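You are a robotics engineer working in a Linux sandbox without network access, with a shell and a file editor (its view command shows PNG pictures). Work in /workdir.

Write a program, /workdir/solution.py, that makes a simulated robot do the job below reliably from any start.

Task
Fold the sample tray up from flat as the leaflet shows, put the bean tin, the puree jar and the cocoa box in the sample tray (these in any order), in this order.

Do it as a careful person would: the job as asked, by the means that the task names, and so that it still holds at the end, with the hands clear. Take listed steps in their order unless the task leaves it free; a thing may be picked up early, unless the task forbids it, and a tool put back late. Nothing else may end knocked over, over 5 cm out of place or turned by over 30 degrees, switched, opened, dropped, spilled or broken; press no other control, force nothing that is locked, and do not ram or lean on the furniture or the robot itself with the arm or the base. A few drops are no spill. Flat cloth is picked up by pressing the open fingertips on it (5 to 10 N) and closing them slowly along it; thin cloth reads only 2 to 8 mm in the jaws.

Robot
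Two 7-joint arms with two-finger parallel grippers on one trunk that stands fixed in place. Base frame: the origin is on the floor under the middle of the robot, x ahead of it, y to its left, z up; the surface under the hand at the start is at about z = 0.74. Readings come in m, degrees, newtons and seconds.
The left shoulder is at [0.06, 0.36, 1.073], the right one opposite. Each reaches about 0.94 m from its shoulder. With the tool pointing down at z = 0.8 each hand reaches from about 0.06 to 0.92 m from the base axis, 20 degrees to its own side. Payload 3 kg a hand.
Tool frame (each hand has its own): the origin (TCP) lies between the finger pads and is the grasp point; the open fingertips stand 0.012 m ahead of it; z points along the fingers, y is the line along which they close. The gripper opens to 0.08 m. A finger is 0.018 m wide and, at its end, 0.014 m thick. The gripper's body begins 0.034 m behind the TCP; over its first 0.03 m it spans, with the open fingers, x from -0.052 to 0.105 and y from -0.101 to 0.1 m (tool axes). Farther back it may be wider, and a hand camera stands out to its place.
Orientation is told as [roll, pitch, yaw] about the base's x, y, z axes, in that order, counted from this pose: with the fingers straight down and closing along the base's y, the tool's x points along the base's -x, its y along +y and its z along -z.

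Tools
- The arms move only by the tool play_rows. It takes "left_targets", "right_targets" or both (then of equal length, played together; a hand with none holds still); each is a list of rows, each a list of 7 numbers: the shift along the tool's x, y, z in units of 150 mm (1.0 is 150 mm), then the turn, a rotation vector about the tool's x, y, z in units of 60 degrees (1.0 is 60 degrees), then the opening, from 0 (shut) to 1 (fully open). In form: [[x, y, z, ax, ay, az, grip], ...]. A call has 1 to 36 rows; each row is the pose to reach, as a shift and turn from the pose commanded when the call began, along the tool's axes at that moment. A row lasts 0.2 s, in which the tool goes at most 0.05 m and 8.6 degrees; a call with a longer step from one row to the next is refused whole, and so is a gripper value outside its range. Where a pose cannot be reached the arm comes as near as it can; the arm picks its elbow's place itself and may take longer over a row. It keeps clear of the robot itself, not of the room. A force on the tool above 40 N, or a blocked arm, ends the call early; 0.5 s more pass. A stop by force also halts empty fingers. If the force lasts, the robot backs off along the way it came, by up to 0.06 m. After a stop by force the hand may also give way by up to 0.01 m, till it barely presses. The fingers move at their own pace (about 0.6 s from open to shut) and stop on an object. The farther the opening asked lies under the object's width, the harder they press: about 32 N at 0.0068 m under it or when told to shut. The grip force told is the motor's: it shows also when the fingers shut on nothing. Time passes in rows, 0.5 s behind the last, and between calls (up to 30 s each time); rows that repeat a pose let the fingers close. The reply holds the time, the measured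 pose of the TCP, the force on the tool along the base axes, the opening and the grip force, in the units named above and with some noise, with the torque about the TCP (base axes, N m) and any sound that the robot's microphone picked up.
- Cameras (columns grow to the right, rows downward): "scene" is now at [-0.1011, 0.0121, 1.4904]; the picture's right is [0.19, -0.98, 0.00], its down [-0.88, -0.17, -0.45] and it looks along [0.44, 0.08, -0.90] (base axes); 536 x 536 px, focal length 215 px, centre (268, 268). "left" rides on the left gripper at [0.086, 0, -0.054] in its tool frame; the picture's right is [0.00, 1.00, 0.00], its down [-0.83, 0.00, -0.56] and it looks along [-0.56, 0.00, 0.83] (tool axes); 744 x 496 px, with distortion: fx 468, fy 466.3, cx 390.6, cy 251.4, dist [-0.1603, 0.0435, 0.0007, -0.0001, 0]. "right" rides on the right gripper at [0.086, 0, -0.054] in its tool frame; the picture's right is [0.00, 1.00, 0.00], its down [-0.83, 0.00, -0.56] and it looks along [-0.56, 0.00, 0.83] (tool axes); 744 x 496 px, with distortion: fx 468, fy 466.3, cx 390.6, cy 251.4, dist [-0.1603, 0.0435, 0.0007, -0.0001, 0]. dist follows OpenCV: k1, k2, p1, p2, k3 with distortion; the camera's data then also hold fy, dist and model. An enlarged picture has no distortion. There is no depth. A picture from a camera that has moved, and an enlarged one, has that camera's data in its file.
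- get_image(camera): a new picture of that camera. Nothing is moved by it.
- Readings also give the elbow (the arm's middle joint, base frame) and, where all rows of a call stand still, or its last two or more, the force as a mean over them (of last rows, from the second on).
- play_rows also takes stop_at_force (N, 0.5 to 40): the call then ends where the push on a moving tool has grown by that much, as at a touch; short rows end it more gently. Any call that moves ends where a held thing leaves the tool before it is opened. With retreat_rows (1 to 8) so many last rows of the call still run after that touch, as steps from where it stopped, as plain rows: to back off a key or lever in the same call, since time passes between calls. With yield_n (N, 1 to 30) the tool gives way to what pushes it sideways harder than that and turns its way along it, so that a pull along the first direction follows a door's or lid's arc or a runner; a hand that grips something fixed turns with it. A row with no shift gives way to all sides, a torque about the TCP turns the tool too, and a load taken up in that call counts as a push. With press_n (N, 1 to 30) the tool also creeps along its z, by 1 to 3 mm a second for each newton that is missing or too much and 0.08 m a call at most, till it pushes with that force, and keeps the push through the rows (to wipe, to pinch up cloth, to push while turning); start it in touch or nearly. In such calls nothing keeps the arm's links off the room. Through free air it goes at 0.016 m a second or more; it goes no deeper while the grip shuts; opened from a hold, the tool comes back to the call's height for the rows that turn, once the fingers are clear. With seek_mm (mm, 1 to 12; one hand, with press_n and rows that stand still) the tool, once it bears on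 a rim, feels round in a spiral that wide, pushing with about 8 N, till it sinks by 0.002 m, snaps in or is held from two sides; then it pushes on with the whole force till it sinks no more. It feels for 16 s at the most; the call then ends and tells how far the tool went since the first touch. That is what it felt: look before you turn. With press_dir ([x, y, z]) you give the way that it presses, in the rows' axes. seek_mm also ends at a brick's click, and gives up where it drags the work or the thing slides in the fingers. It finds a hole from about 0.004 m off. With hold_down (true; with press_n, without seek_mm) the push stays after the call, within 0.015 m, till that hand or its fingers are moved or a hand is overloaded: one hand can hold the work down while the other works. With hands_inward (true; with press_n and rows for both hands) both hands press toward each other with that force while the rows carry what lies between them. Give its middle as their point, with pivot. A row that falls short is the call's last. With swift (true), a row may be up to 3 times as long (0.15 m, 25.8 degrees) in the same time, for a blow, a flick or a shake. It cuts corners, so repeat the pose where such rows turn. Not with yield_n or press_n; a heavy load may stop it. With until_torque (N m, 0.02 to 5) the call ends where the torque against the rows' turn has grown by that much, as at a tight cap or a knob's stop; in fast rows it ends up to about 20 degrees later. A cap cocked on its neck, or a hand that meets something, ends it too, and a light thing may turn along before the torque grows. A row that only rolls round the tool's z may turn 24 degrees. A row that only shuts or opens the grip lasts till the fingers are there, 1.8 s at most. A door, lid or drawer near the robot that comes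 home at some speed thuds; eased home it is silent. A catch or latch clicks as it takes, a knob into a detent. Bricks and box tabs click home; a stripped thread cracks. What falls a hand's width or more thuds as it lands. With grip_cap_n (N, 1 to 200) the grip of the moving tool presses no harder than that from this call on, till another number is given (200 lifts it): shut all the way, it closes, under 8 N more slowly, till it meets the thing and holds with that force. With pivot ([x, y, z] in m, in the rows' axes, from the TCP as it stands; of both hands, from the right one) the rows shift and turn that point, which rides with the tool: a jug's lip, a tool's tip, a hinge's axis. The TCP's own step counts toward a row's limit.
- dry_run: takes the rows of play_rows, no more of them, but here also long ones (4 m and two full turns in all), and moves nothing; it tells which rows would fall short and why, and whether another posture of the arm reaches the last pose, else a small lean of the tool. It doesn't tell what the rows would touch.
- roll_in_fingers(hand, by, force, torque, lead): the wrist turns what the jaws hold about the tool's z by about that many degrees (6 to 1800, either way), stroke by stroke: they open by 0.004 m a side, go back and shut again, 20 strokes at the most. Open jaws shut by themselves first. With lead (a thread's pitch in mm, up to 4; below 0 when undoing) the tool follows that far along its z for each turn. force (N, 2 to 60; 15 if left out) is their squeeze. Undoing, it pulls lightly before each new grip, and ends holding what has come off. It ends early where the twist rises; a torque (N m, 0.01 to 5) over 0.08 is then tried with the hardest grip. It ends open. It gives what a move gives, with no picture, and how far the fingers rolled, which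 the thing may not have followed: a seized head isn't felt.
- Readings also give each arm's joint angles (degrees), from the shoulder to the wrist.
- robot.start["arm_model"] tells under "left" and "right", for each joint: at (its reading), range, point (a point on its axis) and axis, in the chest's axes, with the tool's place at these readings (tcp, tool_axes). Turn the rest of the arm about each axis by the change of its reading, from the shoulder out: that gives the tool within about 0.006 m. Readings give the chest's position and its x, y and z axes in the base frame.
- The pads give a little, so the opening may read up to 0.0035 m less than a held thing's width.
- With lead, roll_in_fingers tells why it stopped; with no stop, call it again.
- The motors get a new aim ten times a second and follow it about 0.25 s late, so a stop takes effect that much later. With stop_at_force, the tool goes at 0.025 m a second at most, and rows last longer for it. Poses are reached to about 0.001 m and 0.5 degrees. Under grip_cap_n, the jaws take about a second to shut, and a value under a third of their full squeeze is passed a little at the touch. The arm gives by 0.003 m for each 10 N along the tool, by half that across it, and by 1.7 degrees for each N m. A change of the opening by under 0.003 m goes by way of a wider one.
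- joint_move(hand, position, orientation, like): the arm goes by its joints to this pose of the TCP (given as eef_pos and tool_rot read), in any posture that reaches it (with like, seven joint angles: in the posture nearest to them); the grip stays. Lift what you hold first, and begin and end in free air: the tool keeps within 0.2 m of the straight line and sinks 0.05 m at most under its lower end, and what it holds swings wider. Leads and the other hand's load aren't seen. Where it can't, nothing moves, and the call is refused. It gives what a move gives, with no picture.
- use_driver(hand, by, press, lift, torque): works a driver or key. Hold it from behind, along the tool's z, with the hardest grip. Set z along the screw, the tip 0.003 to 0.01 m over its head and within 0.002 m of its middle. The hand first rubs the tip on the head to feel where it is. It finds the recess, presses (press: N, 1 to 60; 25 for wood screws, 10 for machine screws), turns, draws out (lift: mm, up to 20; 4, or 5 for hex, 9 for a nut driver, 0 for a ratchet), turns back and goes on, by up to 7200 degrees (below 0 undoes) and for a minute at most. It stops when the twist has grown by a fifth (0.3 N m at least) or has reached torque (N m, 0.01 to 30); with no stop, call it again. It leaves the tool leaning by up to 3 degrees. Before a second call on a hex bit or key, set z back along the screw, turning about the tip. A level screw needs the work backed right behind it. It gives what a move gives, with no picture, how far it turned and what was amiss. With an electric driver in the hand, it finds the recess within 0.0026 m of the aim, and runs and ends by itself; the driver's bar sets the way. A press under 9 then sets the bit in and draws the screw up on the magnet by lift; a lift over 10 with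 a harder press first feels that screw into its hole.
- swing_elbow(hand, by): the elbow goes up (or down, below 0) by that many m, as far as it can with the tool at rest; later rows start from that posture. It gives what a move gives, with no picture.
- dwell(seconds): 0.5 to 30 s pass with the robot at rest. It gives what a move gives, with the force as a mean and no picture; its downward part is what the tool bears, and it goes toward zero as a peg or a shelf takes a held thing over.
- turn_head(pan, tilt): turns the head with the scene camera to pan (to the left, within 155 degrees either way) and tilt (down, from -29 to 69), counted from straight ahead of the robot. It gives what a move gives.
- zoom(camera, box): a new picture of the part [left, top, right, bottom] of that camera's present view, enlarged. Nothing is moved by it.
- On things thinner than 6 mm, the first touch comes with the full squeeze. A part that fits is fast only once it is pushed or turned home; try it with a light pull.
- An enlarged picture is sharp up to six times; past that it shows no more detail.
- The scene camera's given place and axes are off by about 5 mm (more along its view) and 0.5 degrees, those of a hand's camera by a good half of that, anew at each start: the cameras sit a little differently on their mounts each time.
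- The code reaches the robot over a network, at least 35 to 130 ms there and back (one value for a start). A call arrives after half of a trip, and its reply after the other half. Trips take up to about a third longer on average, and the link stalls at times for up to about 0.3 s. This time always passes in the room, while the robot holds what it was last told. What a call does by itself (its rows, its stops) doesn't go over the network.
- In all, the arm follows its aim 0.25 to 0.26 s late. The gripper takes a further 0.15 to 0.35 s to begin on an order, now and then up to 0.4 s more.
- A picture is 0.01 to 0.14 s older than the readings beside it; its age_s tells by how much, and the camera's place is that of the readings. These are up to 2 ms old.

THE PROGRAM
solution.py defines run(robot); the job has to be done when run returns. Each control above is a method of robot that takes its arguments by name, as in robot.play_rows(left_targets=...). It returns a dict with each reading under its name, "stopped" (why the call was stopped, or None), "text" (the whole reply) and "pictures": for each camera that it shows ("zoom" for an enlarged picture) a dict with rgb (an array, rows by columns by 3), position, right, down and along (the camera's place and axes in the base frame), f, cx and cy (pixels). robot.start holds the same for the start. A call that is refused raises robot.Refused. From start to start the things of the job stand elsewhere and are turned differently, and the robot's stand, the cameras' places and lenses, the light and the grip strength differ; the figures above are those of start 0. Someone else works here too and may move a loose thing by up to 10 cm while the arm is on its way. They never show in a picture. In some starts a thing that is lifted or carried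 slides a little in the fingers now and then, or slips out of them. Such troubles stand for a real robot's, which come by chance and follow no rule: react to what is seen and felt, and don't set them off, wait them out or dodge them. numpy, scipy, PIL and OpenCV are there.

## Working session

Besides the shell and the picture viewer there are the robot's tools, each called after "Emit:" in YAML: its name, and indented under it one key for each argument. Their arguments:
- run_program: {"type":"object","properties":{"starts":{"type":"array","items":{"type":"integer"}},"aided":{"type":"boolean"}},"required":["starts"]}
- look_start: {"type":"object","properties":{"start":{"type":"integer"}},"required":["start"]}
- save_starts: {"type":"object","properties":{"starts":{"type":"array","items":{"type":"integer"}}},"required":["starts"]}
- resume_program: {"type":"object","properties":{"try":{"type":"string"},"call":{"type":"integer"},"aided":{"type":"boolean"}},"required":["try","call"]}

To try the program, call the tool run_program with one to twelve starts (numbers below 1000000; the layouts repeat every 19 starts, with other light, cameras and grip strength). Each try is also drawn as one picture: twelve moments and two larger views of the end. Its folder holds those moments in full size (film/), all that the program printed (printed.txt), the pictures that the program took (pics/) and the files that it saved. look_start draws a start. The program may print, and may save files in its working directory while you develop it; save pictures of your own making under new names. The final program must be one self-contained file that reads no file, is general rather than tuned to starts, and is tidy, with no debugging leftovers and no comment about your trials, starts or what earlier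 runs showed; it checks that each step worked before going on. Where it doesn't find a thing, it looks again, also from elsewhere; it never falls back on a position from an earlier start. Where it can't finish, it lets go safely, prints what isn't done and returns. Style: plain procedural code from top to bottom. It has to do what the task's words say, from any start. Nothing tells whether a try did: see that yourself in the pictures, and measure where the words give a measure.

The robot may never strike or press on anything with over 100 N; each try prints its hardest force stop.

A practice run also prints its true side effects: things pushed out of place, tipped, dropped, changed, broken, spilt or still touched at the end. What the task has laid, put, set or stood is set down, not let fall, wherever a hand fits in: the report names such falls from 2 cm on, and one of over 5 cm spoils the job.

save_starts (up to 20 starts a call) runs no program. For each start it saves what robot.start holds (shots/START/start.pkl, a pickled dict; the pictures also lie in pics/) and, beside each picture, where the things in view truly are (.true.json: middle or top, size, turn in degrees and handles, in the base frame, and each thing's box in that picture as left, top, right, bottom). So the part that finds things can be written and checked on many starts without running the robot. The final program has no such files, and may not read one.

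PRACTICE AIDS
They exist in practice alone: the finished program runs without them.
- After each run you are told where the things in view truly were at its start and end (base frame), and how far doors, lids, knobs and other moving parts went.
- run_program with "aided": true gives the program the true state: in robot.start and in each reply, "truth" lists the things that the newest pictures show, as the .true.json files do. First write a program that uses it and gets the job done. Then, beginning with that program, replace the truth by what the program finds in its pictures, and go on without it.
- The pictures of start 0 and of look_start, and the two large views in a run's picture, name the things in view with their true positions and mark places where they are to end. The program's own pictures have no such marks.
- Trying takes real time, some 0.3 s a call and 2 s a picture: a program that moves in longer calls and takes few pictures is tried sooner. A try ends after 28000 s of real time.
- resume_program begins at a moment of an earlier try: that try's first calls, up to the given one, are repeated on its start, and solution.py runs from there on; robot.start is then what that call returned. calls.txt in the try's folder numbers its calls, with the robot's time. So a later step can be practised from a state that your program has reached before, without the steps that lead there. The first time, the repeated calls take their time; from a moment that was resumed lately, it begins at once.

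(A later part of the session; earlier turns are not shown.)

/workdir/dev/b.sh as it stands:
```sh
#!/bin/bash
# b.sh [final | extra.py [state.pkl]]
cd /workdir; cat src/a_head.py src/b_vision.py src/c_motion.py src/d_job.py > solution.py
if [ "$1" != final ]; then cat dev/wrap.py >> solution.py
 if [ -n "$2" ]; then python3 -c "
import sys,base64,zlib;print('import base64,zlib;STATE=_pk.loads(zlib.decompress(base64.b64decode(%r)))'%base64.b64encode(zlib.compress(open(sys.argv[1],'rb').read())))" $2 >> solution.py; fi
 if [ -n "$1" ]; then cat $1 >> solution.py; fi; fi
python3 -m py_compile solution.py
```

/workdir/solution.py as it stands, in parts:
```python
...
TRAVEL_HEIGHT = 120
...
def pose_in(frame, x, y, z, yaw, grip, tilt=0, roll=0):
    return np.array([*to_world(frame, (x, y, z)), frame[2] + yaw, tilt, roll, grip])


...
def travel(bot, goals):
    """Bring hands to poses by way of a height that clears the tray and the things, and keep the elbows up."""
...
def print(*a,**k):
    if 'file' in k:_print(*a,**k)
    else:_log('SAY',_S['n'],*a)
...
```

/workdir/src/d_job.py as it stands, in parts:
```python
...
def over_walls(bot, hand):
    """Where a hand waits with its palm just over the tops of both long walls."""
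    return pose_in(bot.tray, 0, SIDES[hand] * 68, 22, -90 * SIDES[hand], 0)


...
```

```bash
cd /workdir; cat src/c_motion.py; sed -n 1,330p src/d_job.py
```

```text
# ---------------------------------------------------------------- moving the hands

TRAVEL_HEIGHT = 120
SHOULDERS = {hand: np.array([60.0, side * 360.0]) for hand, side in SIDES.items()}
PARKED = {hand: np.array([400, side * 520, 320, 0, 0, 0, 1.0]) for hand, side in SIDES.items()}
PARKED_JOINTS = {hand: [side * 25, -30, 0, 145, 0, 65, side * 25] for hand, side in SIDES.items()}
# With the fingers straight down, a hand works between these distances from its shoulder.
NEAREST, FARTHEST = 275, 780


def orientation(pose):
    return Rotation.from_euler("xyz", pose[5:2:-1], degrees=True).as_matrix() @ FINGERS_DOWN


def pose_in(frame, x, y, z, yaw, grip, tilt=0, roll=0):
    return np.array([*to_world(frame, (x, y, z)), frame[2] + yaw, tilt, roll, grip])


def measured(bot, hand):
    """Where a hand's fingertips are, and its axes."""
    axes = Rotation.from_euler("xyz", bot.reading[hand + "_tool_rot"], degrees=True).as_matrix() @ FINGERS_DOWN
    return np.array(bot.reading[hand + "_eef_pos"]) * 1000 - TABLE_TOP + axes @ TCP_TO_TIPS, axes


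def force(bot, hand):
    """The force on a hand, along the tray's axes."""
    return to_world((0, 0, -bot.tray[2]), bot.reading[hand + "_force"])


def finger_gap(bot, hand):
    return bot.reading[hand + "_finger_gap"] * 1000


def take_measured_pose(bot, hand):
    """After a stop the robot counts its rows from where the hand is."""
    tips, axes = measured(bot, hand)
    roll, tilt, yaw = bot.reading[hand + "_tool_rot"]
    aim = bot.aim[hand]
    bot.aim[hand] = np.array([*tips, aim[3] + wrap(yaw - aim[3], 360), tilt, roll, aim[6]])
    bot.origin[hand] = (tips - axes @ TCP_TO_TIPS, axes)


def shifted(bot, hand, dx=0.0, dy=0.0, dz=0.0, grip=None):
    """A hand's present aim, shifted along the tray's axes."""
    pose = bot.aim[hand].copy()
    pose[:3] += to_world((0, 0, bot.tray[2]), (dx, dy, dz))
    pose[6] = pose[6] if grip is None else grip
    return pose


def note(bot, reply):
    bot.reading = reply
    bot.clicks += sum(line.count("click") for line in reply["text"].splitlines() if line.startswith("heard"))


def play(bot, paths, step=40.0, rest=1, **options):
    """Move hands together along lists of poses, by `step` a row at most.

    A straight descent may be given stop_at_force; the result tells whether a touch ended it.
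    """
    rows = {hand: [bot.aim[hand]] for hand in paths}
    for poses in zip(*paths.values()):
        changes = {hand: pose - rows[hand][-1] for hand, pose in zip(paths, poses)}
        count = int(np.ceil(max(max(np.linalg.norm(c[:3]) / step, np.linalg.norm(c[3:6]) / 7.5, 1.0)
                                for c in changes.values()) - 1e-6))
        for hand, pose in zip(paths, poses):
            rows[hand] += [pose - changes[hand] * (1, 1, 1, 1, 1, 1, 0) * k / count for k in reversed(range(count))]
    rows = {hand: poses[1:] + poses[-1:] * rest for hand, poses in rows.items()}
    for first in range(0, len(next(iter(rows.values()))), 36):
        targets, origins = {}, {}
        for hand in paths:
            start, start_axes = bot.origin[hand]
            targets[hand + "_targets"] = []
            for pose in rows[hand][first:first + 36]:
                axes = orientation(pose)
                origins[hand] = (pose[:3] - axes @ TCP_TO_TIPS, axes)
                shift = start_axes.T @ (origins[hand][0] - start) / 150
                turn = np.degrees(Rotation.from_matrix(start_axes.T @ axes).as_rotvec()) / 60
                targets[hand + "_targets"].append([*shift.tolist(), *turn.tolist(), float(pose[6])])
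        note(bot, bot.robot.play_rows(**targets, **options))
        for hand in paths:
            bot.aim[hand], bot.origin[hand] = rows[hand][first:first + 36][-1], origins[hand]
        stopped, short = bot.reading["stopped"], "out of reach" in bot.reading["text"]
        if stopped and "as much as was asked" in stopped:
            for hand in paths:
                bot.aim[hand][2] = measured(bot, hand)[0][2]
                bot.origin[hand] = (bot.aim[hand][:3] - origins[hand][1] @ TCP_TO_TIPS, origins[hand][1])
            return True
        if stopped or short:
            for hand in paths:
                take_measured_pose(bot, hand)
            raise Trouble(stopped or "a pose is out of reach")
    return False


def insist(bot, paths, *pace, **options):
    """Play a short move, and once more if it is stopped on the way."""
    try:
        play(bot, paths, *pace, **options)
    except Trouble:
        play(bot, paths, *pace, **options)


def detour(hand, start, goal):
    """A pose on the way from start to goal that keeps the hand far enough from its shoulder."""
    way = np.linspace(start, goal, 13)[2:-2]
    distances = np.linalg.norm(way[:, :2] - SHOULDERS[hand], axis=1)
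    pose, distance = way[distances.argmin()], distances.min()
    if distance < NEAREST + 10:
        pose[:2] = SHOULDERS[hand] + (pose[:2] - SHOULDERS[hand]) * (NEAREST + 35) / distance
    pose[6] = goal[6]
    return pose


def travel(bot, goals):
    """Bring hands to poses by way of a height that clears the tray and the things, and keep the elbows up."""
    paths = {}
    for hand, goal in goals.items():
        up, over = bot.aim[hand].copy(), goal.copy()
        up[2], over[2] = max(up[2], TRAVEL_HEIGHT), max(over[2], TRAVEL_HEIGHT)
        paths[hand] = [up, detour(hand, up, over), over]
    play(bot, paths, rest=0)
    for hand in goals:
        if abs(bot.reading[hand + "_joint angles"][2]) > 25:
            note(bot, bot.robot.swing_elbow(hand=hand, by=0.2))
            take_measured_pose(bot, hand)
    play(bot, {hand: [goal] for hand, goal in goals.items()}, rest=3)
    for hand in goals:
        if np.linalg.norm(measured(bot, hand)[0] - bot.aim[hand][:3]) > 3:
            take_measured_pose(bot, hand)
            play(bot, {hand: [goals[hand]]})


def park(bot):
    """Both hands high and to the sides, and the elbows over the shoulders, out of the head camera's way."""
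    goals = {hand: pose for hand, pose in PARKED.items() if np.linalg.norm(pose - bot.aim[hand]) > 10}
    if goals:
        travel(bot, goals)
    for hand in SIDES:
        if abs(bot.reading[hand + "_joint angles"][2]) > 25:
            place = (PARKED[hand][:3] - FINGERS_DOWN @ TCP_TO_TIPS + TABLE_TOP) / 1000
            try:
                note(bot, bot.robot.joint_move(hand=hand, position=place.tolist(), orientation=[0, 0, 0],
                                               like=PARKED_JOINTS[hand]))
                take_measured_pose(bot, hand)
            except bot.robot.Refused:
                print(f"The {hand} elbow stays where it is.")


def touch_down(bot, hand, step=0.6):
    """Lower a hand from a few mm above the table until its fingertips touch."""
    for _ in range(3):
        try:
            if play(bot, {hand: [shifted(bot, hand, dz=-bot.aim[hand][2] - 8)]}, step, 0, stop_at_force=3):
                if measured(bot, hand)[0][2] < 4:
                    return
            else:
                break
        except Trouble:
            play(bot, {hand: [shifted(bot, hand, dz=3)]}, rest=4)
    raise Trouble("the fingertips did not find the table")


def bear_down(bot, hand, newtons, dx=0.0):
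    """Press a hand down on what it touches, and draw it across the tray, until this hand moves again."""
    shift = bot.origin[hand][1].T @ to_world((0, 0, bot.tray[2]), (dx, 0, 0)) / 150
    rows = [[*(shift * min(k / 5, 1)).tolist(), 0, 0, 0, float(bot.aim[hand][6])] for k in range(1, 9)]
    note(bot, bot.robot.play_rows(**{hand + "_targets": rows}, press_n=newtons, hold_down=True))
    take_measured_pose(bot, hand)
    if bot.reading["stopped"] or force(bot, hand)[2] < 0.4 * newtons:
        raise Trouble("the card is not held down")


def look(bot, camera, box=None):
    """A new picture from a camera, or an enlarged part of its view."""
    if box is None:
        view = prepare(bot.robot.get_image(camera=camera)["pictures"][camera])
    else:
        view = prepare(bot.robot.zoom(camera=camera, box=box)["pictures"]["zoom"])
    if camera == "scene":
        view.position[:2] -= bot.head_error
    return view


# ---------------------------------------------------------------- looking over the table

def neighbours(bot, name):
    return [frame for other, frame in {**bot.things, **bot.packed}.items() if other != name]


def find_thing(bot, name, views, region):
    """A thing's frame within a region of the table, or None. One that has slipped may lie on its side."""
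    frame = best_sighting(FINDERS[name], views, region)
    if frame is not None or name not in bot.slipped:
        return frame
    region = region & (to_frame(bot.table.edge, grid(PLAN_XS, PLAN_YS, 0))[..., 0] < bot.table.depth)
    for other in neighbours(bot, name):
        region = region & ~around(other, 38)
    return best_sighting(find_fallen, views, region)


def survey(bot):
    """Find the tray, the table and the things with the head camera, from other angles if need be."""
    park(bot)
    tray, bot.things = None, {}
    missing = [name for name in THINGS if name not in bot.packed]
    for pan, tilt in ((0, 50), (15, 58), (-15, 58)):
        if (pan, tilt) != bot.head:
            note(bot, bot.robot.turn_head(pan=pan, tilt=tilt))
            bot.head = (pan, tilt)
        wide = look(bot, "scene")
        tray = find_tray(wide, bot.folds) if tray is None else tray
        if tray is None:
            continue
        bot.table = bot.table or find_table(wide, tray)
        views = []
        for y in (400, 0, -400):
            middle = project(wide, to_world(bot.table.edge, (230, y, 0)))
            box = np.clip([*(middle - 85), *(middle + 85)], 0, min(wide.teal.shape) - 1).astype(int)
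            views.append(look(bot, "scene", box.tolist()))
        for name in sorted(missing, key=lambda name: name in bot.slipped):
            regions = [bot.table.top]
            if name in bot.missed:
                # A place where the hand has looked for a thing in vain is the last choice.
                regions.append(bot.table.top & ~around(bot.missed[name], 80))
            for region in regions:
                frame = find_thing(bot, name, views, region)
                if frame is not None:
                    bot.things[name] = frame
        missing = [name for name in missing if name not in bot.things]
        if not missing:
            break
    if tray is None:
        raise Trouble("the tray is not found")
    # A place measured from close by is the better one for as long as the head camera agrees with it.
    if (abs(tray - bot.tray) > (12, 12, 3)).any():
        bot.tray = tray
    return tray


def inspect(bot):
    """Measure the tray's place and the angles of its loose creases from above, with the left hand's camera."""
    for _ in range(3):
        pose = pose_in(bot.tray, -50, 15, 310, 0, 1, tilt=25)
        pose[:3] -= orientation(pose) @ TIPS_TO_CAMERA
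        travel(bot, {"left": pose, "right": PARKED["right"]})
        view = look(bot, "left")
        fit = fit_tray(view, bot.tray, bot.folds, bot.loose, close=True)
        if fit is None:
            survey(bot)
            continue
        moved = np.linalg.norm(fit[0][:2] - bot.tray[:2])
        bot.tray, bot.folds = fit
        if moved < 40:
            return view
    raise Trouble("the tray is not recognised from above")


# ---------------------------------------------------------------- moving the things

GRASP_HEIGHT = 20
GRIP = 25


def hand_for(frame):
    return "left" if frame[1] > 0 else "right"


def lean_for(frame):
    """How far a hand has to lean, back or forward, to reach a place."""
    distance = np.linalg.norm(frame[:2] - SHOULDERS[hand_for(frame)])
    return 20 if distance < NEAREST else -15 if distance > FARTHEST else 0


def is_round(bot, name):
    """Whether a thing can be gripped from any side."""
    return THINGS[name].length == THINGS[name].width and name not in bot.slipped


def grasp_yaw(bot, name):
    """The hand's yaw that leaves the fingers and the palm the most room."""
    frame = bot.things[name]
    yaws = np.arange(-90, 91, 15) if is_round(bot, name) else wrap(frame[2] + np.array([0, 90]), 180)
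    if lean_for(frame):
        outward = frame[:2] - SHOULDERS[hand_for(frame)]
        yaws = yaws[abs(yaws - np.degrees(np.arctan2(outward[1], outward[0]))) <= 45]

    def room(yaw):
        hand = (frame[0], frame[1], yaw)
        body = to_world(hand, [(24, 100), (24, -100), (-24, 100), (-24, -100), (65, 0), (-105, 30), (-105, -30)])
        gaps = [35, distance_to_area(body, bot.table.edge, bot.table.depth + 15, 2000, *bot.table.leaflet).min()]
        gaps += [distance_to_area(other[:2], hand, -9, 9, -54, 54) - 30 for other in neighbours(bot, name)]
        if bot.folds[NEAR] > 20:
            fingers = to_world(hand, [(0, 47), (0, -47)])
            gaps.append(abs(distance_to_area(fingers, bot.tray, -68, 68, -105, 105)).min() - 12)
        return min(gaps) - 0.02 * abs(yaw)

    return max(yaws, key=room)


def grasp(bot, name, hand):
    """Close a hand on a thing, after a last look at it from just above."""
    bot.missed[name] = bot.things[name]
    # Glare may hide a thing from one viewpoint.
    for dx, dy, height in ((0, 0, 160), (40, 0, 200), (0, -70 * SIDES[hand], 180), (0, 0, 140), (40, 0, 200)):
        frame, yaw = bot.things[name], grasp_yaw(bot, name)
        above = to_world((frame[0], frame[1], yaw), (dx, 0, height)) + (0, dy, 0)
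        travel(bot, {hand: np.array([*above, yaw, lean_for(frame), 0, 1])})
        seen = find_thing(bot, name, [look(bot, hand)], bot.table.top & around(frame, 160))
        if seen is not None:
            bot.things[name] = seen
            if np.linalg.norm(seen[:2] - frame[:2]) < 25:
                break
    else:
        raise Trouble(f"the {name} is not below the hand")
    del bot.missed[name]
    if not is_round(bot, name):
        yaw += wrap(seen[2] - yaw, 90)
    lean = bot.aim[hand][4]
    play(bot, {hand: [pose_in((seen[0], seen[1], yaw), -12 * sin(lean), 0, 75, 0, 1, lean)]})
    if play(bot, {hand: [shifted(bot, hand, dz=GRASP_HEIGHT - 75)]}, 5, stop_at_force=6):
        raise Trouble(f"the fingers met something beside the {name}")
    play(bot, {hand: [shifted(bot, hand, grip=0)]}, rest=7, grip_cap_n=GRIP)
    if not THINGS[name].width - 8 < finger_gap(bot, hand) < THINGS[name].length + 5:
        play(bot, {hand: [shifted(bot, hand, grip=1)]}, rest=4)
        raise Trouble(f"the {name} is not in the fingers")


def lower(bot, hand):
    """Lower what a hand holds until it stands. True if that is at about the height of the table."""
    fast = GRASP_HEIGHT + 12 - bot.aim[hand][2]
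    if fast > -1 or not play(bot, {hand: [shifted(bot, hand, dz=fast)]}, 4, 0, stop_at_force=5):
        play(bot, {hand: [shifted(bot, hand, dz=GRASP_HEIGHT - 4 - bot.aim[hand][2])]}, 1.2, stop_at_force=3.5)
    return bot.aim[hand][2] < GRASP_HEIGHT + 28


def carry(bot, name, hand, goal):
    """Take a held thing to a frame, just above the table while the way is clear, and lower it there."""
    width = finger_gap(bot, hand)
    low = shifted(bot, hand, dz=max(GRASP_HEIGHT + 10 - bot.aim[hand][2], 0))
    way = np.linspace(low, [goal[0], goal[1], low[2], goal[2], low[4], 0, 0], 40)
    clear = np.linalg.norm(way[:, :2] - SHOULDERS[hand], axis=1) > NEAREST - 3 * abs(low[4])
    for other in neighbours(bot, name):
        clear &= np.linalg.norm(way[:, :2] - other[:2], axis=1) > 82
    if bot.folds[NEAR] > 20:
        length = END_CREASE if all(bot.folds["outer", end] == 90 for end in ENDS) else KNEE
        clear &= distance_to_area(way, bot.tray, -85, 85, -length, length) > 60
    path = [low, way[-1]]
    if not clear.all():
        foot = way[max(clear.argmin() - 1, 0)]
        up, over = foot.copy(), way[-1].copy()
        up[2] = over[2] = GRASP_HEIGHT + 78
        path = [low, foot, up, detour(hand, up, over), over]
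    for part in (path[:2], path[2:]):
        if part:
            play(bot, {hand: part}, 20, 1)
        if finger_gap(bot, hand) < width - 12:
            raise Trouble(f"the {name} has slipped from the fingers")
    if not lower(bot, hand):
        raise Trouble(f"something is in the way under the {name}")


def move_thing(bot, name, hand, goal):
    """Set a held thing down at a frame; if that fails, set it down where it came from."""
    start = bot.aim[hand][[0, 1, 3]]
    try:
        carry(bot, name, hand, goal)
    except Trouble:
        if finger_gap(bot, hand) > 20:
            carry(bot, name, hand, start)
        else:
            bot.slipped.add(name)
            bot.last_dropped = name
        raise
    finally:
        let_go(bot)


def let_go(bot):
    """Open the hands and draw them up from what they hold: card, or a thing, which is lowered first."""
    for hand in SIDES:
        gap, height, grip = finger_gap(bot, hand), bot.aim[hand][2], bot.aim[hand][6]
        if grip == 0 and gap > 20:
            if height > GRASP_HEIGHT + 28:
                lower(bot, hand)
            opening = min((gap + 18) / 80, 1)
        elif grip < 1 and height < 65:
            # Card may be caught between fingers that read as shut.
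            opening = 1 if gap > 0.7 else 0.15
        else:
            continue
        play(bot, {hand: [shifted(bot, hand, grip=opening)]}, rest=5, grip_cap_n=GRIP)
        play(bot, {hand: [shifted(bot, hand, dz=65)]}, 15, 0)


def work_room(points, frames):
    """How far points are from where the blank and the hands will be, as the blank passes through frames."""
    gaps = []
    for a, b in zip(frames, frames[1:]):
        gaps += [distance_to_area(points, a + (b - a) * t, -123, 123, -225, 225) for t in np.linspace(0, 1, 9)]
        gaps.append(distance_to_area(points, b, -250, 250, -89, -41))
    gaps.append(distance_to_area(points, frames[-1], -24, 24, -350, 350))
    return np.min(gaps, axis=0)


def put_aside(bot, name, frames):
    """Stand a thing on the nearest bare spot that the folding leaves alone."""
    hand = hand_for(bot.things[name])
    spots = grid(PLAN_XS, PLAN_YS, 0)[::5, ::5, :2]
    free = cv2.distanceTransform(bot.table.bare.astype(np.uint8), cv2.DIST_L2, 3)[::5, ::5] * PLAN_STEP > 40
    free &= (work_room(spots, frames) > 68) & (to_frame(bot.table.edge, spots)[..., 0] < bot.table.depth - 70)
    free &= (to_frame(bot.table.edge, spots)[..., 0] > 60) & (spots[..., 1] * SIDES[hand] > 100)
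    reach = np.linalg.norm(spots - SHOULDERS[hand], axis=2)
    free &= (reach > NEAREST + 35) & (reach < FARTHEST - 50)
    for other in neighbours(bot, name):
        free &= np.linalg.norm(spots - other[:2], axis=2) > 100
    if not free.any():
        raise Trouble(f"there is no room to stand the {name} aside")
    spot = min(spots[free], key=lambda point: np.linalg.norm(point - bot.things[name][:2]))
    grasp(bot, name, hand)
    move_thing(bot, name, hand, (*spot, bot.aim[hand][3]))


def make_room(bot, spots=()):
    """Look over the table and stand aside whatever the blank or the hands would run into."""
    for _ in range(8):
        survey(bot)
        frames = [bot.tray, *(spots or [bot.tray])]
        room = {name: work_room(frame[:2], frames) for name, frame in bot.things.items()}
        name = min(room, key=room.get, default=None)
        if name is None or room[name] > 45:
            return
        try:
            put_aside(bot, name, frames)
        except Trouble as trouble:
            print(f"Standing the {name} aside: {trouble}.")
            let_go(bot)
    raise Trouble("the things could not be cleared from the work area")


# ---------------------------------------------------------------- folding

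def folding_spots(table):
    """Where the blank should lie for the near wall, for the far wall, and for the ears and ends.

    The finger needs table under it at the near wall, and the palm room before the leaflet at the
    far one; at the ends the hands must not come too close to their shoulders.
    """
    near = np.clip(table.depth - 290, 165, 200)
    far = np.clip(table.depth - 265, 95, near)
    ends = max(far, min(table.depth - 215, 440 - table.edge[0]))
    return [np.array([*to_world(table.edge, (depth, 0)), table.edge[2]]) for depth in (near, far, ends)]


def slide(bot, goal):
    """Slide the flat blank over the table under the fingertips of both hands."""
    start = bot.tray
    travel(bot, {hand: pose_in(start, 0, side * 112, 7, 0, 1) for hand, side in SIDES.items()})
    for hand in SIDES:
        touch_down(bot, hand, 1.0)
    places = {hand: to_frame(start, bot.aim[hand][:3])[:2] for hand in SIDES}
    length = np.linalg.norm(goal[:2] - start[:2]) + 2 * abs(goal[2] - start[2])
    for share in [0, 0, *np.linspace(0, 1.03, int(length / 15) + 2)]:
        heights = {hand: bot.aim[hand][2] - np.clip((9 - force(bot, hand)[2]) / 5, -1.5, 1.5) for hand in SIDES}
        frame = start + (goal - start) * share
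        play(bot, {hand: [pose_in(frame, *places[hand], heights[hand], 0, 1)] for hand in SIDES}, 1.3, 2)
    play(bot, {hand: [shifted(bot, hand, dz=30)] for hand in SIDES}, 10, 0)


def drag(bot, goal):
    """Draw the blank over the table by its standing near wall."""
    inspect(bot)
    x = -WALL_CREASE - 38 * cos(bot.folds[NEAR])
    travel(bot, {"left": PARKED["left"], "right": pose_in(bot.tray, x, 0, 70, 90, 0.6)})
    if play(bot, {"right": [shifted(bot, "right", dz=-44)]}, 5, stop_at_force=5):
        raise Trouble("the fingers met something beside the near wall")
    play(bot, {"right": [shifted(bot, "right", grip=0)]}, rest=7, grip_cap_n=GRIP)
    if finger_gap(bot, "right") < 0.7:
        raise Trouble("the near wall is not in the fingers")
    play(bot, {"right": [shifted(bot, "right", dz=1.5), pose_in(goal, x, 0, 27.5, 90, 0)]}, 5, 2)
    play(bot, {"right": [shifted(bot, "right", grip=0.6)]}, rest=4)
    play(bot, {"right": [shifted(bot, "right", dz=50)]}, 15, 0)


def bring_blank(bot, spots):
    """Bring the blank to the first of the spots, with the way to all of them cleared."""
    for _ in range(6):
        make_room(bot, spots)
        dx, dy, turn = abs(bot.tray - spots[0])
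        if dx < 12 and dy < 30 and turn < 4:
            return
        try:
            (drag if bot.folds[NEAR] > 70 else slide)(bot, spots[0])
        except Trouble as trouble:
            print(f"Moving the blank: {trouble}.")
            let_go(bot)
    raise Trouble("the blank could not be slid to a free spot")


def end_pose(bot, hand, y, z, grip):
    """A pose on the tray's axis at a hand's own end, with the fingers closing along the tray."""
    return pose_in(bot.tray, 0, SIDES[hand] * y, z, 0, grip)


def over_walls(bot, hand):
    """Where a hand waits with its palm just over the tops of both long walls."""
    return pose_in(bot.tray, 0, SIDES[hand] * 68, 22, -90 * SIDES[hand], 0)


def hold_tray(bot, hand):
    """Hold the tray down: with the fingertips on the flat card, or with the palm on both long walls."""
    if bot.aim[hand][6] == 1:
        touch_down(bot, hand, 1.0)
        bear_down(bot, hand, 22)
```

```bash
cd /workdir; sed -n 331,704p src/d_job.py
```

```text
        return
    if not play(bot, {hand: [shifted(bot, hand, dz=5 - bot.aim[hand][2])]}, 1.0, 0, stop_at_force=3):
        raise Trouble("the palm did not find the long walls")
    # The palm takes the walls' tops along as the arm gives. It is steered to leave both equally upright,
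    # since a wall that leans out lifts its ears into the way of the end walls.
    goal = to_frame(bot.tray, measured(bot, hand)[0])[0] + 0.4 * (bot.folds[FAR] - bot.folds[NEAR])
    for give in (2.5, 0):
        miss = goal - to_frame(bot.tray, measured(bot, hand)[0])[0]
        if give or abs(miss) > 0.8:
            bear_down(bot, hand, 22, miss - give)


def finger_back(bot, hand, inward):
    """In the tray's frame, the lower edge of the shut fingers' side that faces inward."""
    tips, axes = measured(bot, hand)
    lead = np.sign(axes[:, 1] @ to_world((0, 0, bot.tray[2]), inward))
    return to_frame(bot.tray, tips + lead * FINGER * axes[:, 1])


def meet_edge(bot, hand, inward, ground):
    """Creep along the table until the fingers bear on the card's edge."""
    for _ in range(45):
        height = finger_back(bot, hand, inward)[2] - ground
        on_card = height > 1 and force(bot, hand)[2] > 3
        dx, dy, _ = inward * (0.6 * (height < 1) - 1.5 * on_card)
        dz = 0.3 * (force(bot, hand)[2] > 1.5) - 0.4 * (height > 0.6)
        play(bot, {hand: [shifted(bot, hand, dx, dy, dz)]}, rest=2)
        push = -force(bot, hand) @ inward - 0.8 * max(force(bot, hand)[2], 0)
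        if push > 3.6 and finger_back(bot, hand, inward)[2] < ground + 0.8:
            return
    raise Trouble("the fingers did not meet the card's edge")


def lift_panel(bot, hand, holder, inward, edge):
    """From just off a flat panel's edge, pin the tray and push the edge up until the panel stands upright."""
    touch_down(bot, hand)
    ground = finger_back(bot, hand, inward)[2]
    play(bot, {hand: [shifted(bot, hand, dz=1.5)]}, rest=3)
    hold_tray(bot, holder)
    spare = -finger_back(bot, hand, inward) @ inward - edge - 5
    play(bot, {hand: [shifted(bot, hand, *inward * spare)]}, 2, 0)
    meet_edge(bot, hand, inward, ground)
    error = np.clip(finger_back(bot, hand, inward) @ inward + edge, -5, 5)
    bot.tray = np.array([*to_world(bot.tray, inward[:2] * error), bot.tray[2]])
    path = []
    for angle in (*np.arange(1, 10, 1.5), *np.arange(11, 84, 3)):
        # The shrinking radius takes the fingers under the panel.
        radius = np.interp(angle, [0, 15, 45, 60, 75, 90], [57, 55, 53.5, 51, 47, 45])
        path.append(shifted(bot, hand, *inward[:2] * (57 - radius * cos(angle)), radius * sin(angle)))
    play(bot, {hand: path}, rest=2)


def crease_long_wall(bot, side, peak):
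    """While the left hand pins the base, the right lifts a long wall and bends it well past upright."""
    def finger(x, z):
        return pose_in(bot.tray, side * (x + FINGER), -65, z, 90, 0)

    def arc(start, stop):
        return [finger(67 + 45 * cos(angle), 1 + 45 * sin(angle)) for angle in np.linspace(start, stop, 12)]

    edge, flat = WALL_CREASE + WALL_HEIGHT, bot.folds[side] < 25
    travel(bot, {"left": end_pose(bot, "left", 108, 7, 1), "right": finger(edge + 11, 6 if flat else 12)})
    if flat:
        lift_panel(bot, "right", "left", np.array([-side, 0, 0]), edge)
    else:
        hold_tray(bot, "left")
        play(bot, {"right": arc(20, 85)}, 6, 0)
    play(bot, {"right": arc(90, peak)}, rest=0)
    note(bot, bot.robot.dwell(seconds=12))
    play(bot, {"right": arc(peak, 65)}, rest=0)


def next_peak(bot, crease):
    """How far to bend a crease: farther than last time if it has sprung back too far since."""
    if crease not in bot.peaks:
        bot.peaks[crease] = 151 if crease in (NEAR, FAR) else 149
    elif bot.folds[crease] > 55:
        bot.peaks[crease] = min(bot.peaks[crease] + 88 - bot.folds[crease], 163)
    return bot.peaks[crease]


def raise_long_wall(bot, side):
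    """One go at a long wall. True if it then stands."""
    bring_blank(bot, folding_spots(bot.table)[side == FAR:])
    inspect(bot)
    if bot.folds[side] < 80:
        crease_long_wall(bot, side, next_peak(bot, side))
        inspect(bot)
    return bot.folds[side] >= 80


def crease_ear(bot, hand, side, peak):
    """Push an ear round its crease with the shut fingers, well past square."""
    end = SIDES[hand]

    def finger(angle, z=36):
        radius = np.interp(angle, [40, 85], [48, 40])
        x = WALL_CREASE + 0.5 - radius * sin(angle) + cos(angle) + FINGER * np.clip(5 * cos(angle), -1, 1)
        y = EAR_CREASE + radius * cos(angle) + sin(angle) + 9 * np.clip(5 * sin(angle), -1, 1)
        return pose_in(bot.tray, side * x, end * y, z, -90 * end, 0)

    travel(bot, {hand: finger(-26, 68)})
    if play(bot, {hand: [finger(-26)]}, 4, 0, stop_at_force=5):
        raise Trouble("the fingers came down on an ear")
    if (side, end) not in bot.loose:
        bot.loose.append((side, end))
    play(bot, {hand: [finger(angle) for angle in np.linspace(-26, peak, 35)]}, 8, 0)
    note(bot, bot.robot.dwell(seconds=12))
    play(bot, {hand: [finger(angle) for angle in np.linspace(peak, 70, 10)] + [finger(70, 85)]}, 25, 0)


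def fold_ears(bot, hand, holder):
    """One go at the two ears at a hand's end. True if both then stay square."""
    end = SIDES[hand]
    ears = [(FAR, end), (NEAR, end)]
    make_room(bot)
    inspect(bot)
    if any(bot.folds[ear] < 81 for ear in ears):
        travel(bot, {holder: over_walls(bot, holder), hand: pose_in(bot.tray, 0, end * 170, TRAVEL_HEIGHT, -90 * end, 0)})
        hold_tray(bot, holder)
        for ear in ears:
            if bot.folds[ear] < 81:
                crease_ear(bot, hand, ear[0], next_peak(bot, ear))
        inspect(bot)
    return all(bot.folds[ear] >= 81 for ear in ears)


def back_at(bot, hand, y, z, grip=0.0, roll=0.0):
    """A pose at a hand's own end, leaning outward by `roll`, with the tip of the inner finger's back at y, z."""
    end, offset = SIDES[hand], FINGER + 40 * grip
    return pose_in(bot.tray, 0, end * (y + offset * cos(roll)), z - offset * sin(roll), 0, grip, roll=-end * roll)


def pad_at(bot, hand, y, z, grip, roll):
    """The same, with the tip of the outer finger's pad at y, z."""
    offset = FINGER + 80 * grip
    return back_at(bot, hand, y - offset * cos(roll), z + offset * sin(roll), grip, roll)


def raise_fresh_end(bot, hand, holder, slope):
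    """Lift an end's inner wall and push on it until the outer wall has risen enough for a finger to get under it."""
    first = back_at(bot, hand, FLAP_EDGE + 11, 6 if slope < 25 else 12)
    travel(bot, {holder: over_walls(bot, holder), hand: first})
    if slope < 25:
        lift_panel(bot, hand, holder, np.array([0, -SIDES[hand], 0]), FLAP_EDGE)
    else:
        hold_tray(bot, holder)
        play(bot, {hand: [back_at(bot, hand, 166 + 45 * cos(a), 45 * sin(a)) for a in range(20, 81, 5)]}, 5, 0)
    # The finger leans away before it slides down, or its back would wedge on the wall's edge.
    path = [back_at(bot, hand, 176, 47, 0, 22), back_at(bot, hand, 174, 32, 0, 22)]
    for angle in range(25, 101, 3):
        radius, roll = np.interp(angle, [75, 100], [71, 75]), np.interp(angle, [25, 90], [22, 40])
        grip = np.interp(angle, [25, 70], [0, 0.9])
        path.append(back_at(bot, hand, END_CREASE + radius * cos(angle), 1.5 + radius * sin(angle), grip, roll))
    play(bot, {hand: path}, 4, 0)
    scoop = np.linspace((160, 20, 0.9), (120, 38, 0.5), 12)
    play(bot, {hand: [pad_at(bot, hand, y, z, grip, 40) for y, z, grip in scoop]}, rest=0)


def raise_bent_end(bot, hand, holder):
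    """An inner wall that has been bent before is too limp to pull the outer one up; the outer finger does that."""
    travel(bot, {holder: over_walls(bot, holder), hand: pad_at(bot, hand, 215, 62, 1, 40)})
    hold_tray(bot, holder)
    if bot.folds["outer", SIDES[hand]] < 70:
        way = [(174, 13), (160, 13), (145, 24), (128, 37), (107, 42)]
        play(bot, {hand: [pad_at(bot, hand, y, z, 1, 40) for y, z in way]}, 4, 10)
        play(bot, {hand: [pad_at(bot, hand, y, z, 1, 40) for y, z in ((150, 50), (215, 90))]}, 8, 0)
    play(bot, {hand: [pad_at(bot, hand, 235, 36, 0.5, 40)]}, 10, 3)
    play(bot, {hand: [pad_at(bot, hand, 120, 38, 0.5, 40)]}, 3, 0)


def roll_end(bot, hand, holder):
    """Stand an end's outer wall against the ears and roll the inner wall over them, between the fingers."""
    slope = bot.folds["outer", SIDES[hand]] + bot.folds["inner", SIDES[hand]]
    if slope < 85:
        raise_fresh_end(bot, hand, holder, slope)
    else:
        raise_bent_end(bot, hand, holder)
    play(bot, {hand: [pad_at(bot, hand, 108, 38, 0.5, 35), pad_at(bot, hand, 108, 22, 0.5, 20)]}, 3, 0)
    closing = zip((109, 110, 111, 112), (0.45, 0.39, 0.31, 0.22), (15, 10, 5, 0))
    play(bot, {hand: [pad_at(bot, hand, y, 22, grip, roll) for y, grip, roll in closing]}, rest=0)


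def pinch_end(bot, hand):
    """Squeeze the end wall's leaves together, and correct the tray's place by where they are felt."""
    insist(bot, {hand: [end_pose(bot, hand, END_WALL, 22, 0.2)]}, 4, 3)
    for newtons in (10, 20, 35):
        insist(bot, {hand: [end_pose(bot, hand, END_WALL, 22, 0)]}, rest=8, grip_cap_n=newtons)
        if finger_gap(bot, hand) < 6.8:
            break
    if not 4 < finger_gap(bot, hand) < 16:
        raise Trouble("the end wall is not folded between the fingers")
    for _ in range(4):
        push = force(bot, hand)[1] - SIDES[hand] * 1.0
        if abs(push) < 1.5:
            return
        bot.tray = np.array([*to_world(bot.tray, (0, np.clip(push / 2.5, -3, 3))), bot.tray[2]])
        insist(bot, {hand: [end_pose(bot, hand, END_WALL, 22, 0)]}, 1, 4)


def press_tabs(bot, hand):
    """Hold the end wall's leaves so that the tabs stand over the slots, and press its top down with the palm."""
    for gap, lean in ((4.2, 2), (5, 2), (3.5, 1), (5.6, 3), (4.2, 4), (6.2, 2)):
        pinch_end(bot, hand)
        # The fingers just lay the inner wall against the ears: a hard grip or lean would take up the palm's push.
        y, z, grip = END_WALL, 14.5, gap / 80
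        insist(bot, {hand: [end_pose(bot, hand, y - 1, 22, 0.13), end_pose(bot, hand, y - 1, 16.5, 0.13)]}, 2, 3)
        insist(bot, {hand: [end_pose(bot, hand, y, 16.5, grip)]}, rest=8, grip_cap_n=12)
        for _ in range(12):
            if bot.clicks >= 2:
                break
            insist(bot, {hand: [end_pose(bot, hand, y, z, grip)]}, 0.5, 2)
            _, outward, upward = force(bot, hand) * (1, SIDES[hand], 1)
            y += np.clip((outward - lean) / 8, -0.4, 0.8)
            z -= np.clip((31 - upward) / 7, -1, 1.8)
        insist(bot, {hand: [end_pose(bot, hand, y, measured(bot, hand)[0][2] + 0.5, grip)]}, 2, 2)
        if bot.clicks >= 2:
            return


def close_end(bot, hand, holder):
    """One go at the double wall at a hand's end. True if it then stands by itself, locked by its tabs."""
    end = SIDES[hand]
    outer, inner = ("outer", end), ("inner", end)
    if outer in bot.loose:
        make_room(bot)
        inspect(bot)
    elif fold_ears(bot, hand, holder):
        bot.loose = [crease for crease in bot.loose if crease not in ((NEAR, end), (FAR, end))] + [outer, inner]
    else:
        return False
    if bot.folds[outer] < 78:
        bot.clicks = 0
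    if bot.clicks < 2:
        roll_end(bot, hand, holder)
        press_tabs(bot, hand)
        let_go(bot)
        inspect(bot)
    if bot.folds[outer] < 78:
        return False
    bot.loose = bot.loose[:-2]
    bot.folds.update({outer: 90, inner: 180, (NEAR, end): 90, (FAR, end): 90})
    return True


# ---------------------------------------------------------------- packing

def look_inside(bot):
    """Note where things stand in the tray."""
    view = inspect(bot)
    inside = distance_to_area(grid(PLAN_XS, PLAN_YS, 0), bot.tray, -60, 60, -96, 96) < 0
    bot.packed = {}
    for name in sorted(THINGS, key=lambda name: name in bot.slipped):
        frame = find_thing(bot, name, [view], inside)
        if frame is not None:
            bot.packed[name] = frame


def footprint(name, frame):
    """Points at the middle and round the rim of a thing."""
    thing, angles = THINGS[name], np.arange(0, 360, 22.5)
    rim = np.stack([cos(angles), sin(angles)], -1)
    if thing.length != thing.width:
        rim /= abs(rim).max(axis=1, keepdims=True)
    return to_world(frame, np.vstack([rim, [0, 0]]) * (thing.width / 2, thing.length / 2))


def free_place(bot, name, hand):
    """A frame in the tray for a held thing: near its usual place, with room for it and for the fingers."""
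    thing = THINGS[name]
    gripped = finger_gap(bot, hand) / 2
    across, fingers = (thing.length + thing.width) / 2 - gripped, gripped + 9 + FINGER
    taken = [to_frame(bot.tray, footprint(other, frame)) for other, frame in bot.packed.items()]
    usual_turn = 0 if across > gripped + 8 else -90 * SIDES[hand]

    def score(place):
        corners = to_world(place, [(across, gripped), (-across, gripped), (9, fingers), (-9, fingers),
                                   (across, -gripped), (-across, -gripped), (9, -fingers), (-9, -fingers)])
        gaps = [7, ((63, 98) - abs(corners)).min()]
        for points in taken:
            gaps.append(distance_to_area(points, place, -across, across, -gripped, gripped).min())
            gaps.append(distance_to_area(points, place, -9, 9, -fingers, fingers).min())
        return min(gaps) - 0.03 * np.hypot(place[0], place[1] - thing.place) - (place[2] != usual_turn)

    x, y, turn = max(((x, y, turn) for x in range(-36, 37, 6) for y in range(-72, 73, 3)
                      for turn in (0, -90 * SIDES[hand])), key=score)
    return (*to_world(bot.tray, (x, y)), bot.tray[2] + turn)


def pack(bot, name):
    """One go at standing a thing in the tray. True if it is then seen there."""
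    look_inside(bot)
    if name not in bot.packed:
        survey(bot)
    elif name == bot.last_dropped:
        # It has only fallen in, so it is taken up again and set down properly.
        bot.things, bot.last_dropped = {name: bot.packed.pop(name)}, None
    else:
        return True
    if name not in bot.things:
        raise Trouble(f"the {name} is not found")
    hand = hand_for(bot.things[name])
    if lean_for(bot.things[name]):
        put_aside(bot, name, [bot.tray, bot.tray])
        return False
    grasp(bot, name, hand)
    move_thing(bot, name, hand, free_place(bot, name, hand))
    look_inside(bot)
    return name in bot.packed


# ---------------------------------------------------------------- the job

def keep_trying(bot, words, step, *arguments):
    """Repeat a step until it has worked, letting go after each mishap. False if it never does."""
    for _ in range(9):
        try:
            let_go(bot)
            if step(bot, *arguments):
                return True
        except (Trouble, bot.robot.Refused) as trouble:
            print(f"Trying to {words}: {trouble}.")
    print(f"Could not {words}.")
    return False


def get_bearings(bot):
    """Bring the blank in front of the robot, and correct the head camera by where a hand's camera finds it."""
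    survey(bot)
    bring_blank(bot, folding_spots(bot.table))
    afar = survey(bot)
    inspect(bot)
    error = afar[:2] - bot.tray[:2]
    if 4 < np.linalg.norm(error) < 30:
        bot.head_error, bot.table = bot.head_error + error, None
        survey(bot)
    return True


def centre_blank(bot):
    bring_blank(bot, folding_spots(bot.table)[2:])
    return True


def clear_hands(bot):
    park(bot)
    return True


def fold_tray(bot):
    return (keep_trying(bot, "bring the blank to a free spot", get_bearings)
            and keep_trying(bot, "raise the near long wall", raise_long_wall, NEAR)
            and keep_trying(bot, "raise the far long wall", raise_long_wall, FAR)
            and keep_trying(bot, "bring the blank within reach of both hands", centre_blank)
            and keep_trying(bot, "fold the right ears", fold_ears, "right", "left")
            and keep_trying(bot, "fold the left ears", fold_ears, "left", "right")
            and keep_trying(bot, "lock the right end wall", close_end, "right", "left")
            and keep_trying(bot, "lock the left end wall", close_end, "left", "right"))


def run(robot):
    bot = SimpleNamespace(robot=robot, reading=robot.start, aim={}, origin={}, clicks=0, head=None, table=None,
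                          tray=np.zeros(3), folds=dict(FLAT), loose=[NEAR, FAR], peaks={},
                          head_error=np.zeros(2), things={}, missed={}, packed={}, slipped=set(), last_dropped=None)
    for hand in SIDES:
        bot.aim[hand] = np.array([0, 0, 0, 0, 0, 0, 1.0])
        take_measured_pose(bot, hand)
    folded = fold_tray(bot)
    if folded:
        for name in THINGS:
            keep_trying(bot, f"put the {name} in the tray", pack, name)
    keep_trying(bot, "clear the hands", clear_hands)
    undone = ["folding the tray"] * (not folded) + [f"packing the {name}" for name in THINGS if name not in bot.packed]
    print(f"Not done: {', '.join(undone)}." if undone else "The tray is folded, and all three things stand in it.")
```

```bash
cd /workdir; cp -r src src_v5; python3 - <<'E'
import re
p='src/d_job.py'
s=open(p).read()
old='''        travel(bot, {holder: over_walls(bot, holder), hand: pose_in(bot.tray, 0, end * 170, TRAVEL_HEIGHT, -90 * end, 0)})
'''
new='''        waiting = pose_in(bot.tray, 0, end * 170, TRAVEL_HEIGHT, -90 * end, 0)
        travel(bot, {holder: over_walls(bot, holder), hand: waiting})
'''
assert old in s
open(p,'w').write(s.replace(old,new))
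E
dev/b.sh final; awk 'length>120{print FILENAME": "FNR": "length}' solution.py; python3 -m pyflakes solution.py 2>&1 | head; python3 - <<'E'
import ast,re
src=open('/workdir/solution.py').read()
t=ast.parse(src)
names=[n.name for n in t.body if isinstance(n,(ast.FunctionDef,ast.ClassDef))]
for n in t.body:
    if isinstance(n,ast.Assign):
        for tg in n.targets:
            names+= [x.id for x in ast.walk(tg) if isinstance(x,ast.Name)]
for n in names:
    c=len(re.findall(r'\b'+n+r'\b',src))
    if c<2: print('unused',n)
import collections
print([k for k,v in collections.Counter(names).items() if v>1])
# unused args / locals
for f in ast.walk(t):
    if isinstance(f,ast.FunctionDef):
        loads={x.id for x in ast.walk(f) if isinstance(x,ast.Name) and isinstance(x.ctx,ast.Load)}
        stores={x.id for x in ast.walk(f) if isinstance(x,ast.Name) and isinstance(x.ctx,ast.Store)}|{a.arg for a in f.args.args}
        u=stores-loads-{'_'}
        if u: print(f.name,u)
E
grep -n "open(\|pickle\|truth\|TODO\|debug" solution.py; grep -n -B2 -A2 "^# -----" solution.py | grep -c . ; tail -3 solution.py; wc -l solution.py; grep -n -B3 "^# ---.*pictures\|^# ---.*moving the hands\|^# ---.*looking over" solution.py
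```

```text
python3.13: No module named pyflakes
[]
53
    keep_trying(bot, "clear the hands", clear_hands)
    undone = ["folding the tray"] * (not folded) + [f"packing the {name}" for name in THINGS if name not in bot.packed]
    print(f"Not done: {', '.join(undone)}." if undone else "The tray is folded, and all three things stand in it.")
1312 solution.py
137-            lines += [ear_points(side, end, folds[side], folds[side, end],
138-                                 np.interp(out, [0, 36.5, 61.5], [55, 52, 38]), out) for end in open_ends]
139-    return np.vstack(lines)
140:# ---------------------------------------------------------------- pictures
--
421-    return frame if match > 0.55 else None
422-
423-
424:# ---------------------------------------------------------------- moving the hands
--
605-    return view
606-
607-
608:# ---------------------------------------------------------------- looking over the table
```

```bash
cd /workdir; printf '\n\n' >> src/a_head.py; dev/b.sh final; sed -n 137,145p solution.py; md5sum solution.py; cp solution.py dev/final_v1.py
```

```text
            lines += [ear_points(side, end, folds[side], folds[side, end],
                                 np.interp(out, [0, 36.5, 61.5], [55, 52, 38]), out) for end in open_ends]
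    return np.vstack(lines)


# ---------------------------------------------------------------- pictures

def project(view, points):
    ray = (points - view.position) @ view.axes.T
f896e3429ee99e2b534a20b1174dbec9  solution.py
```

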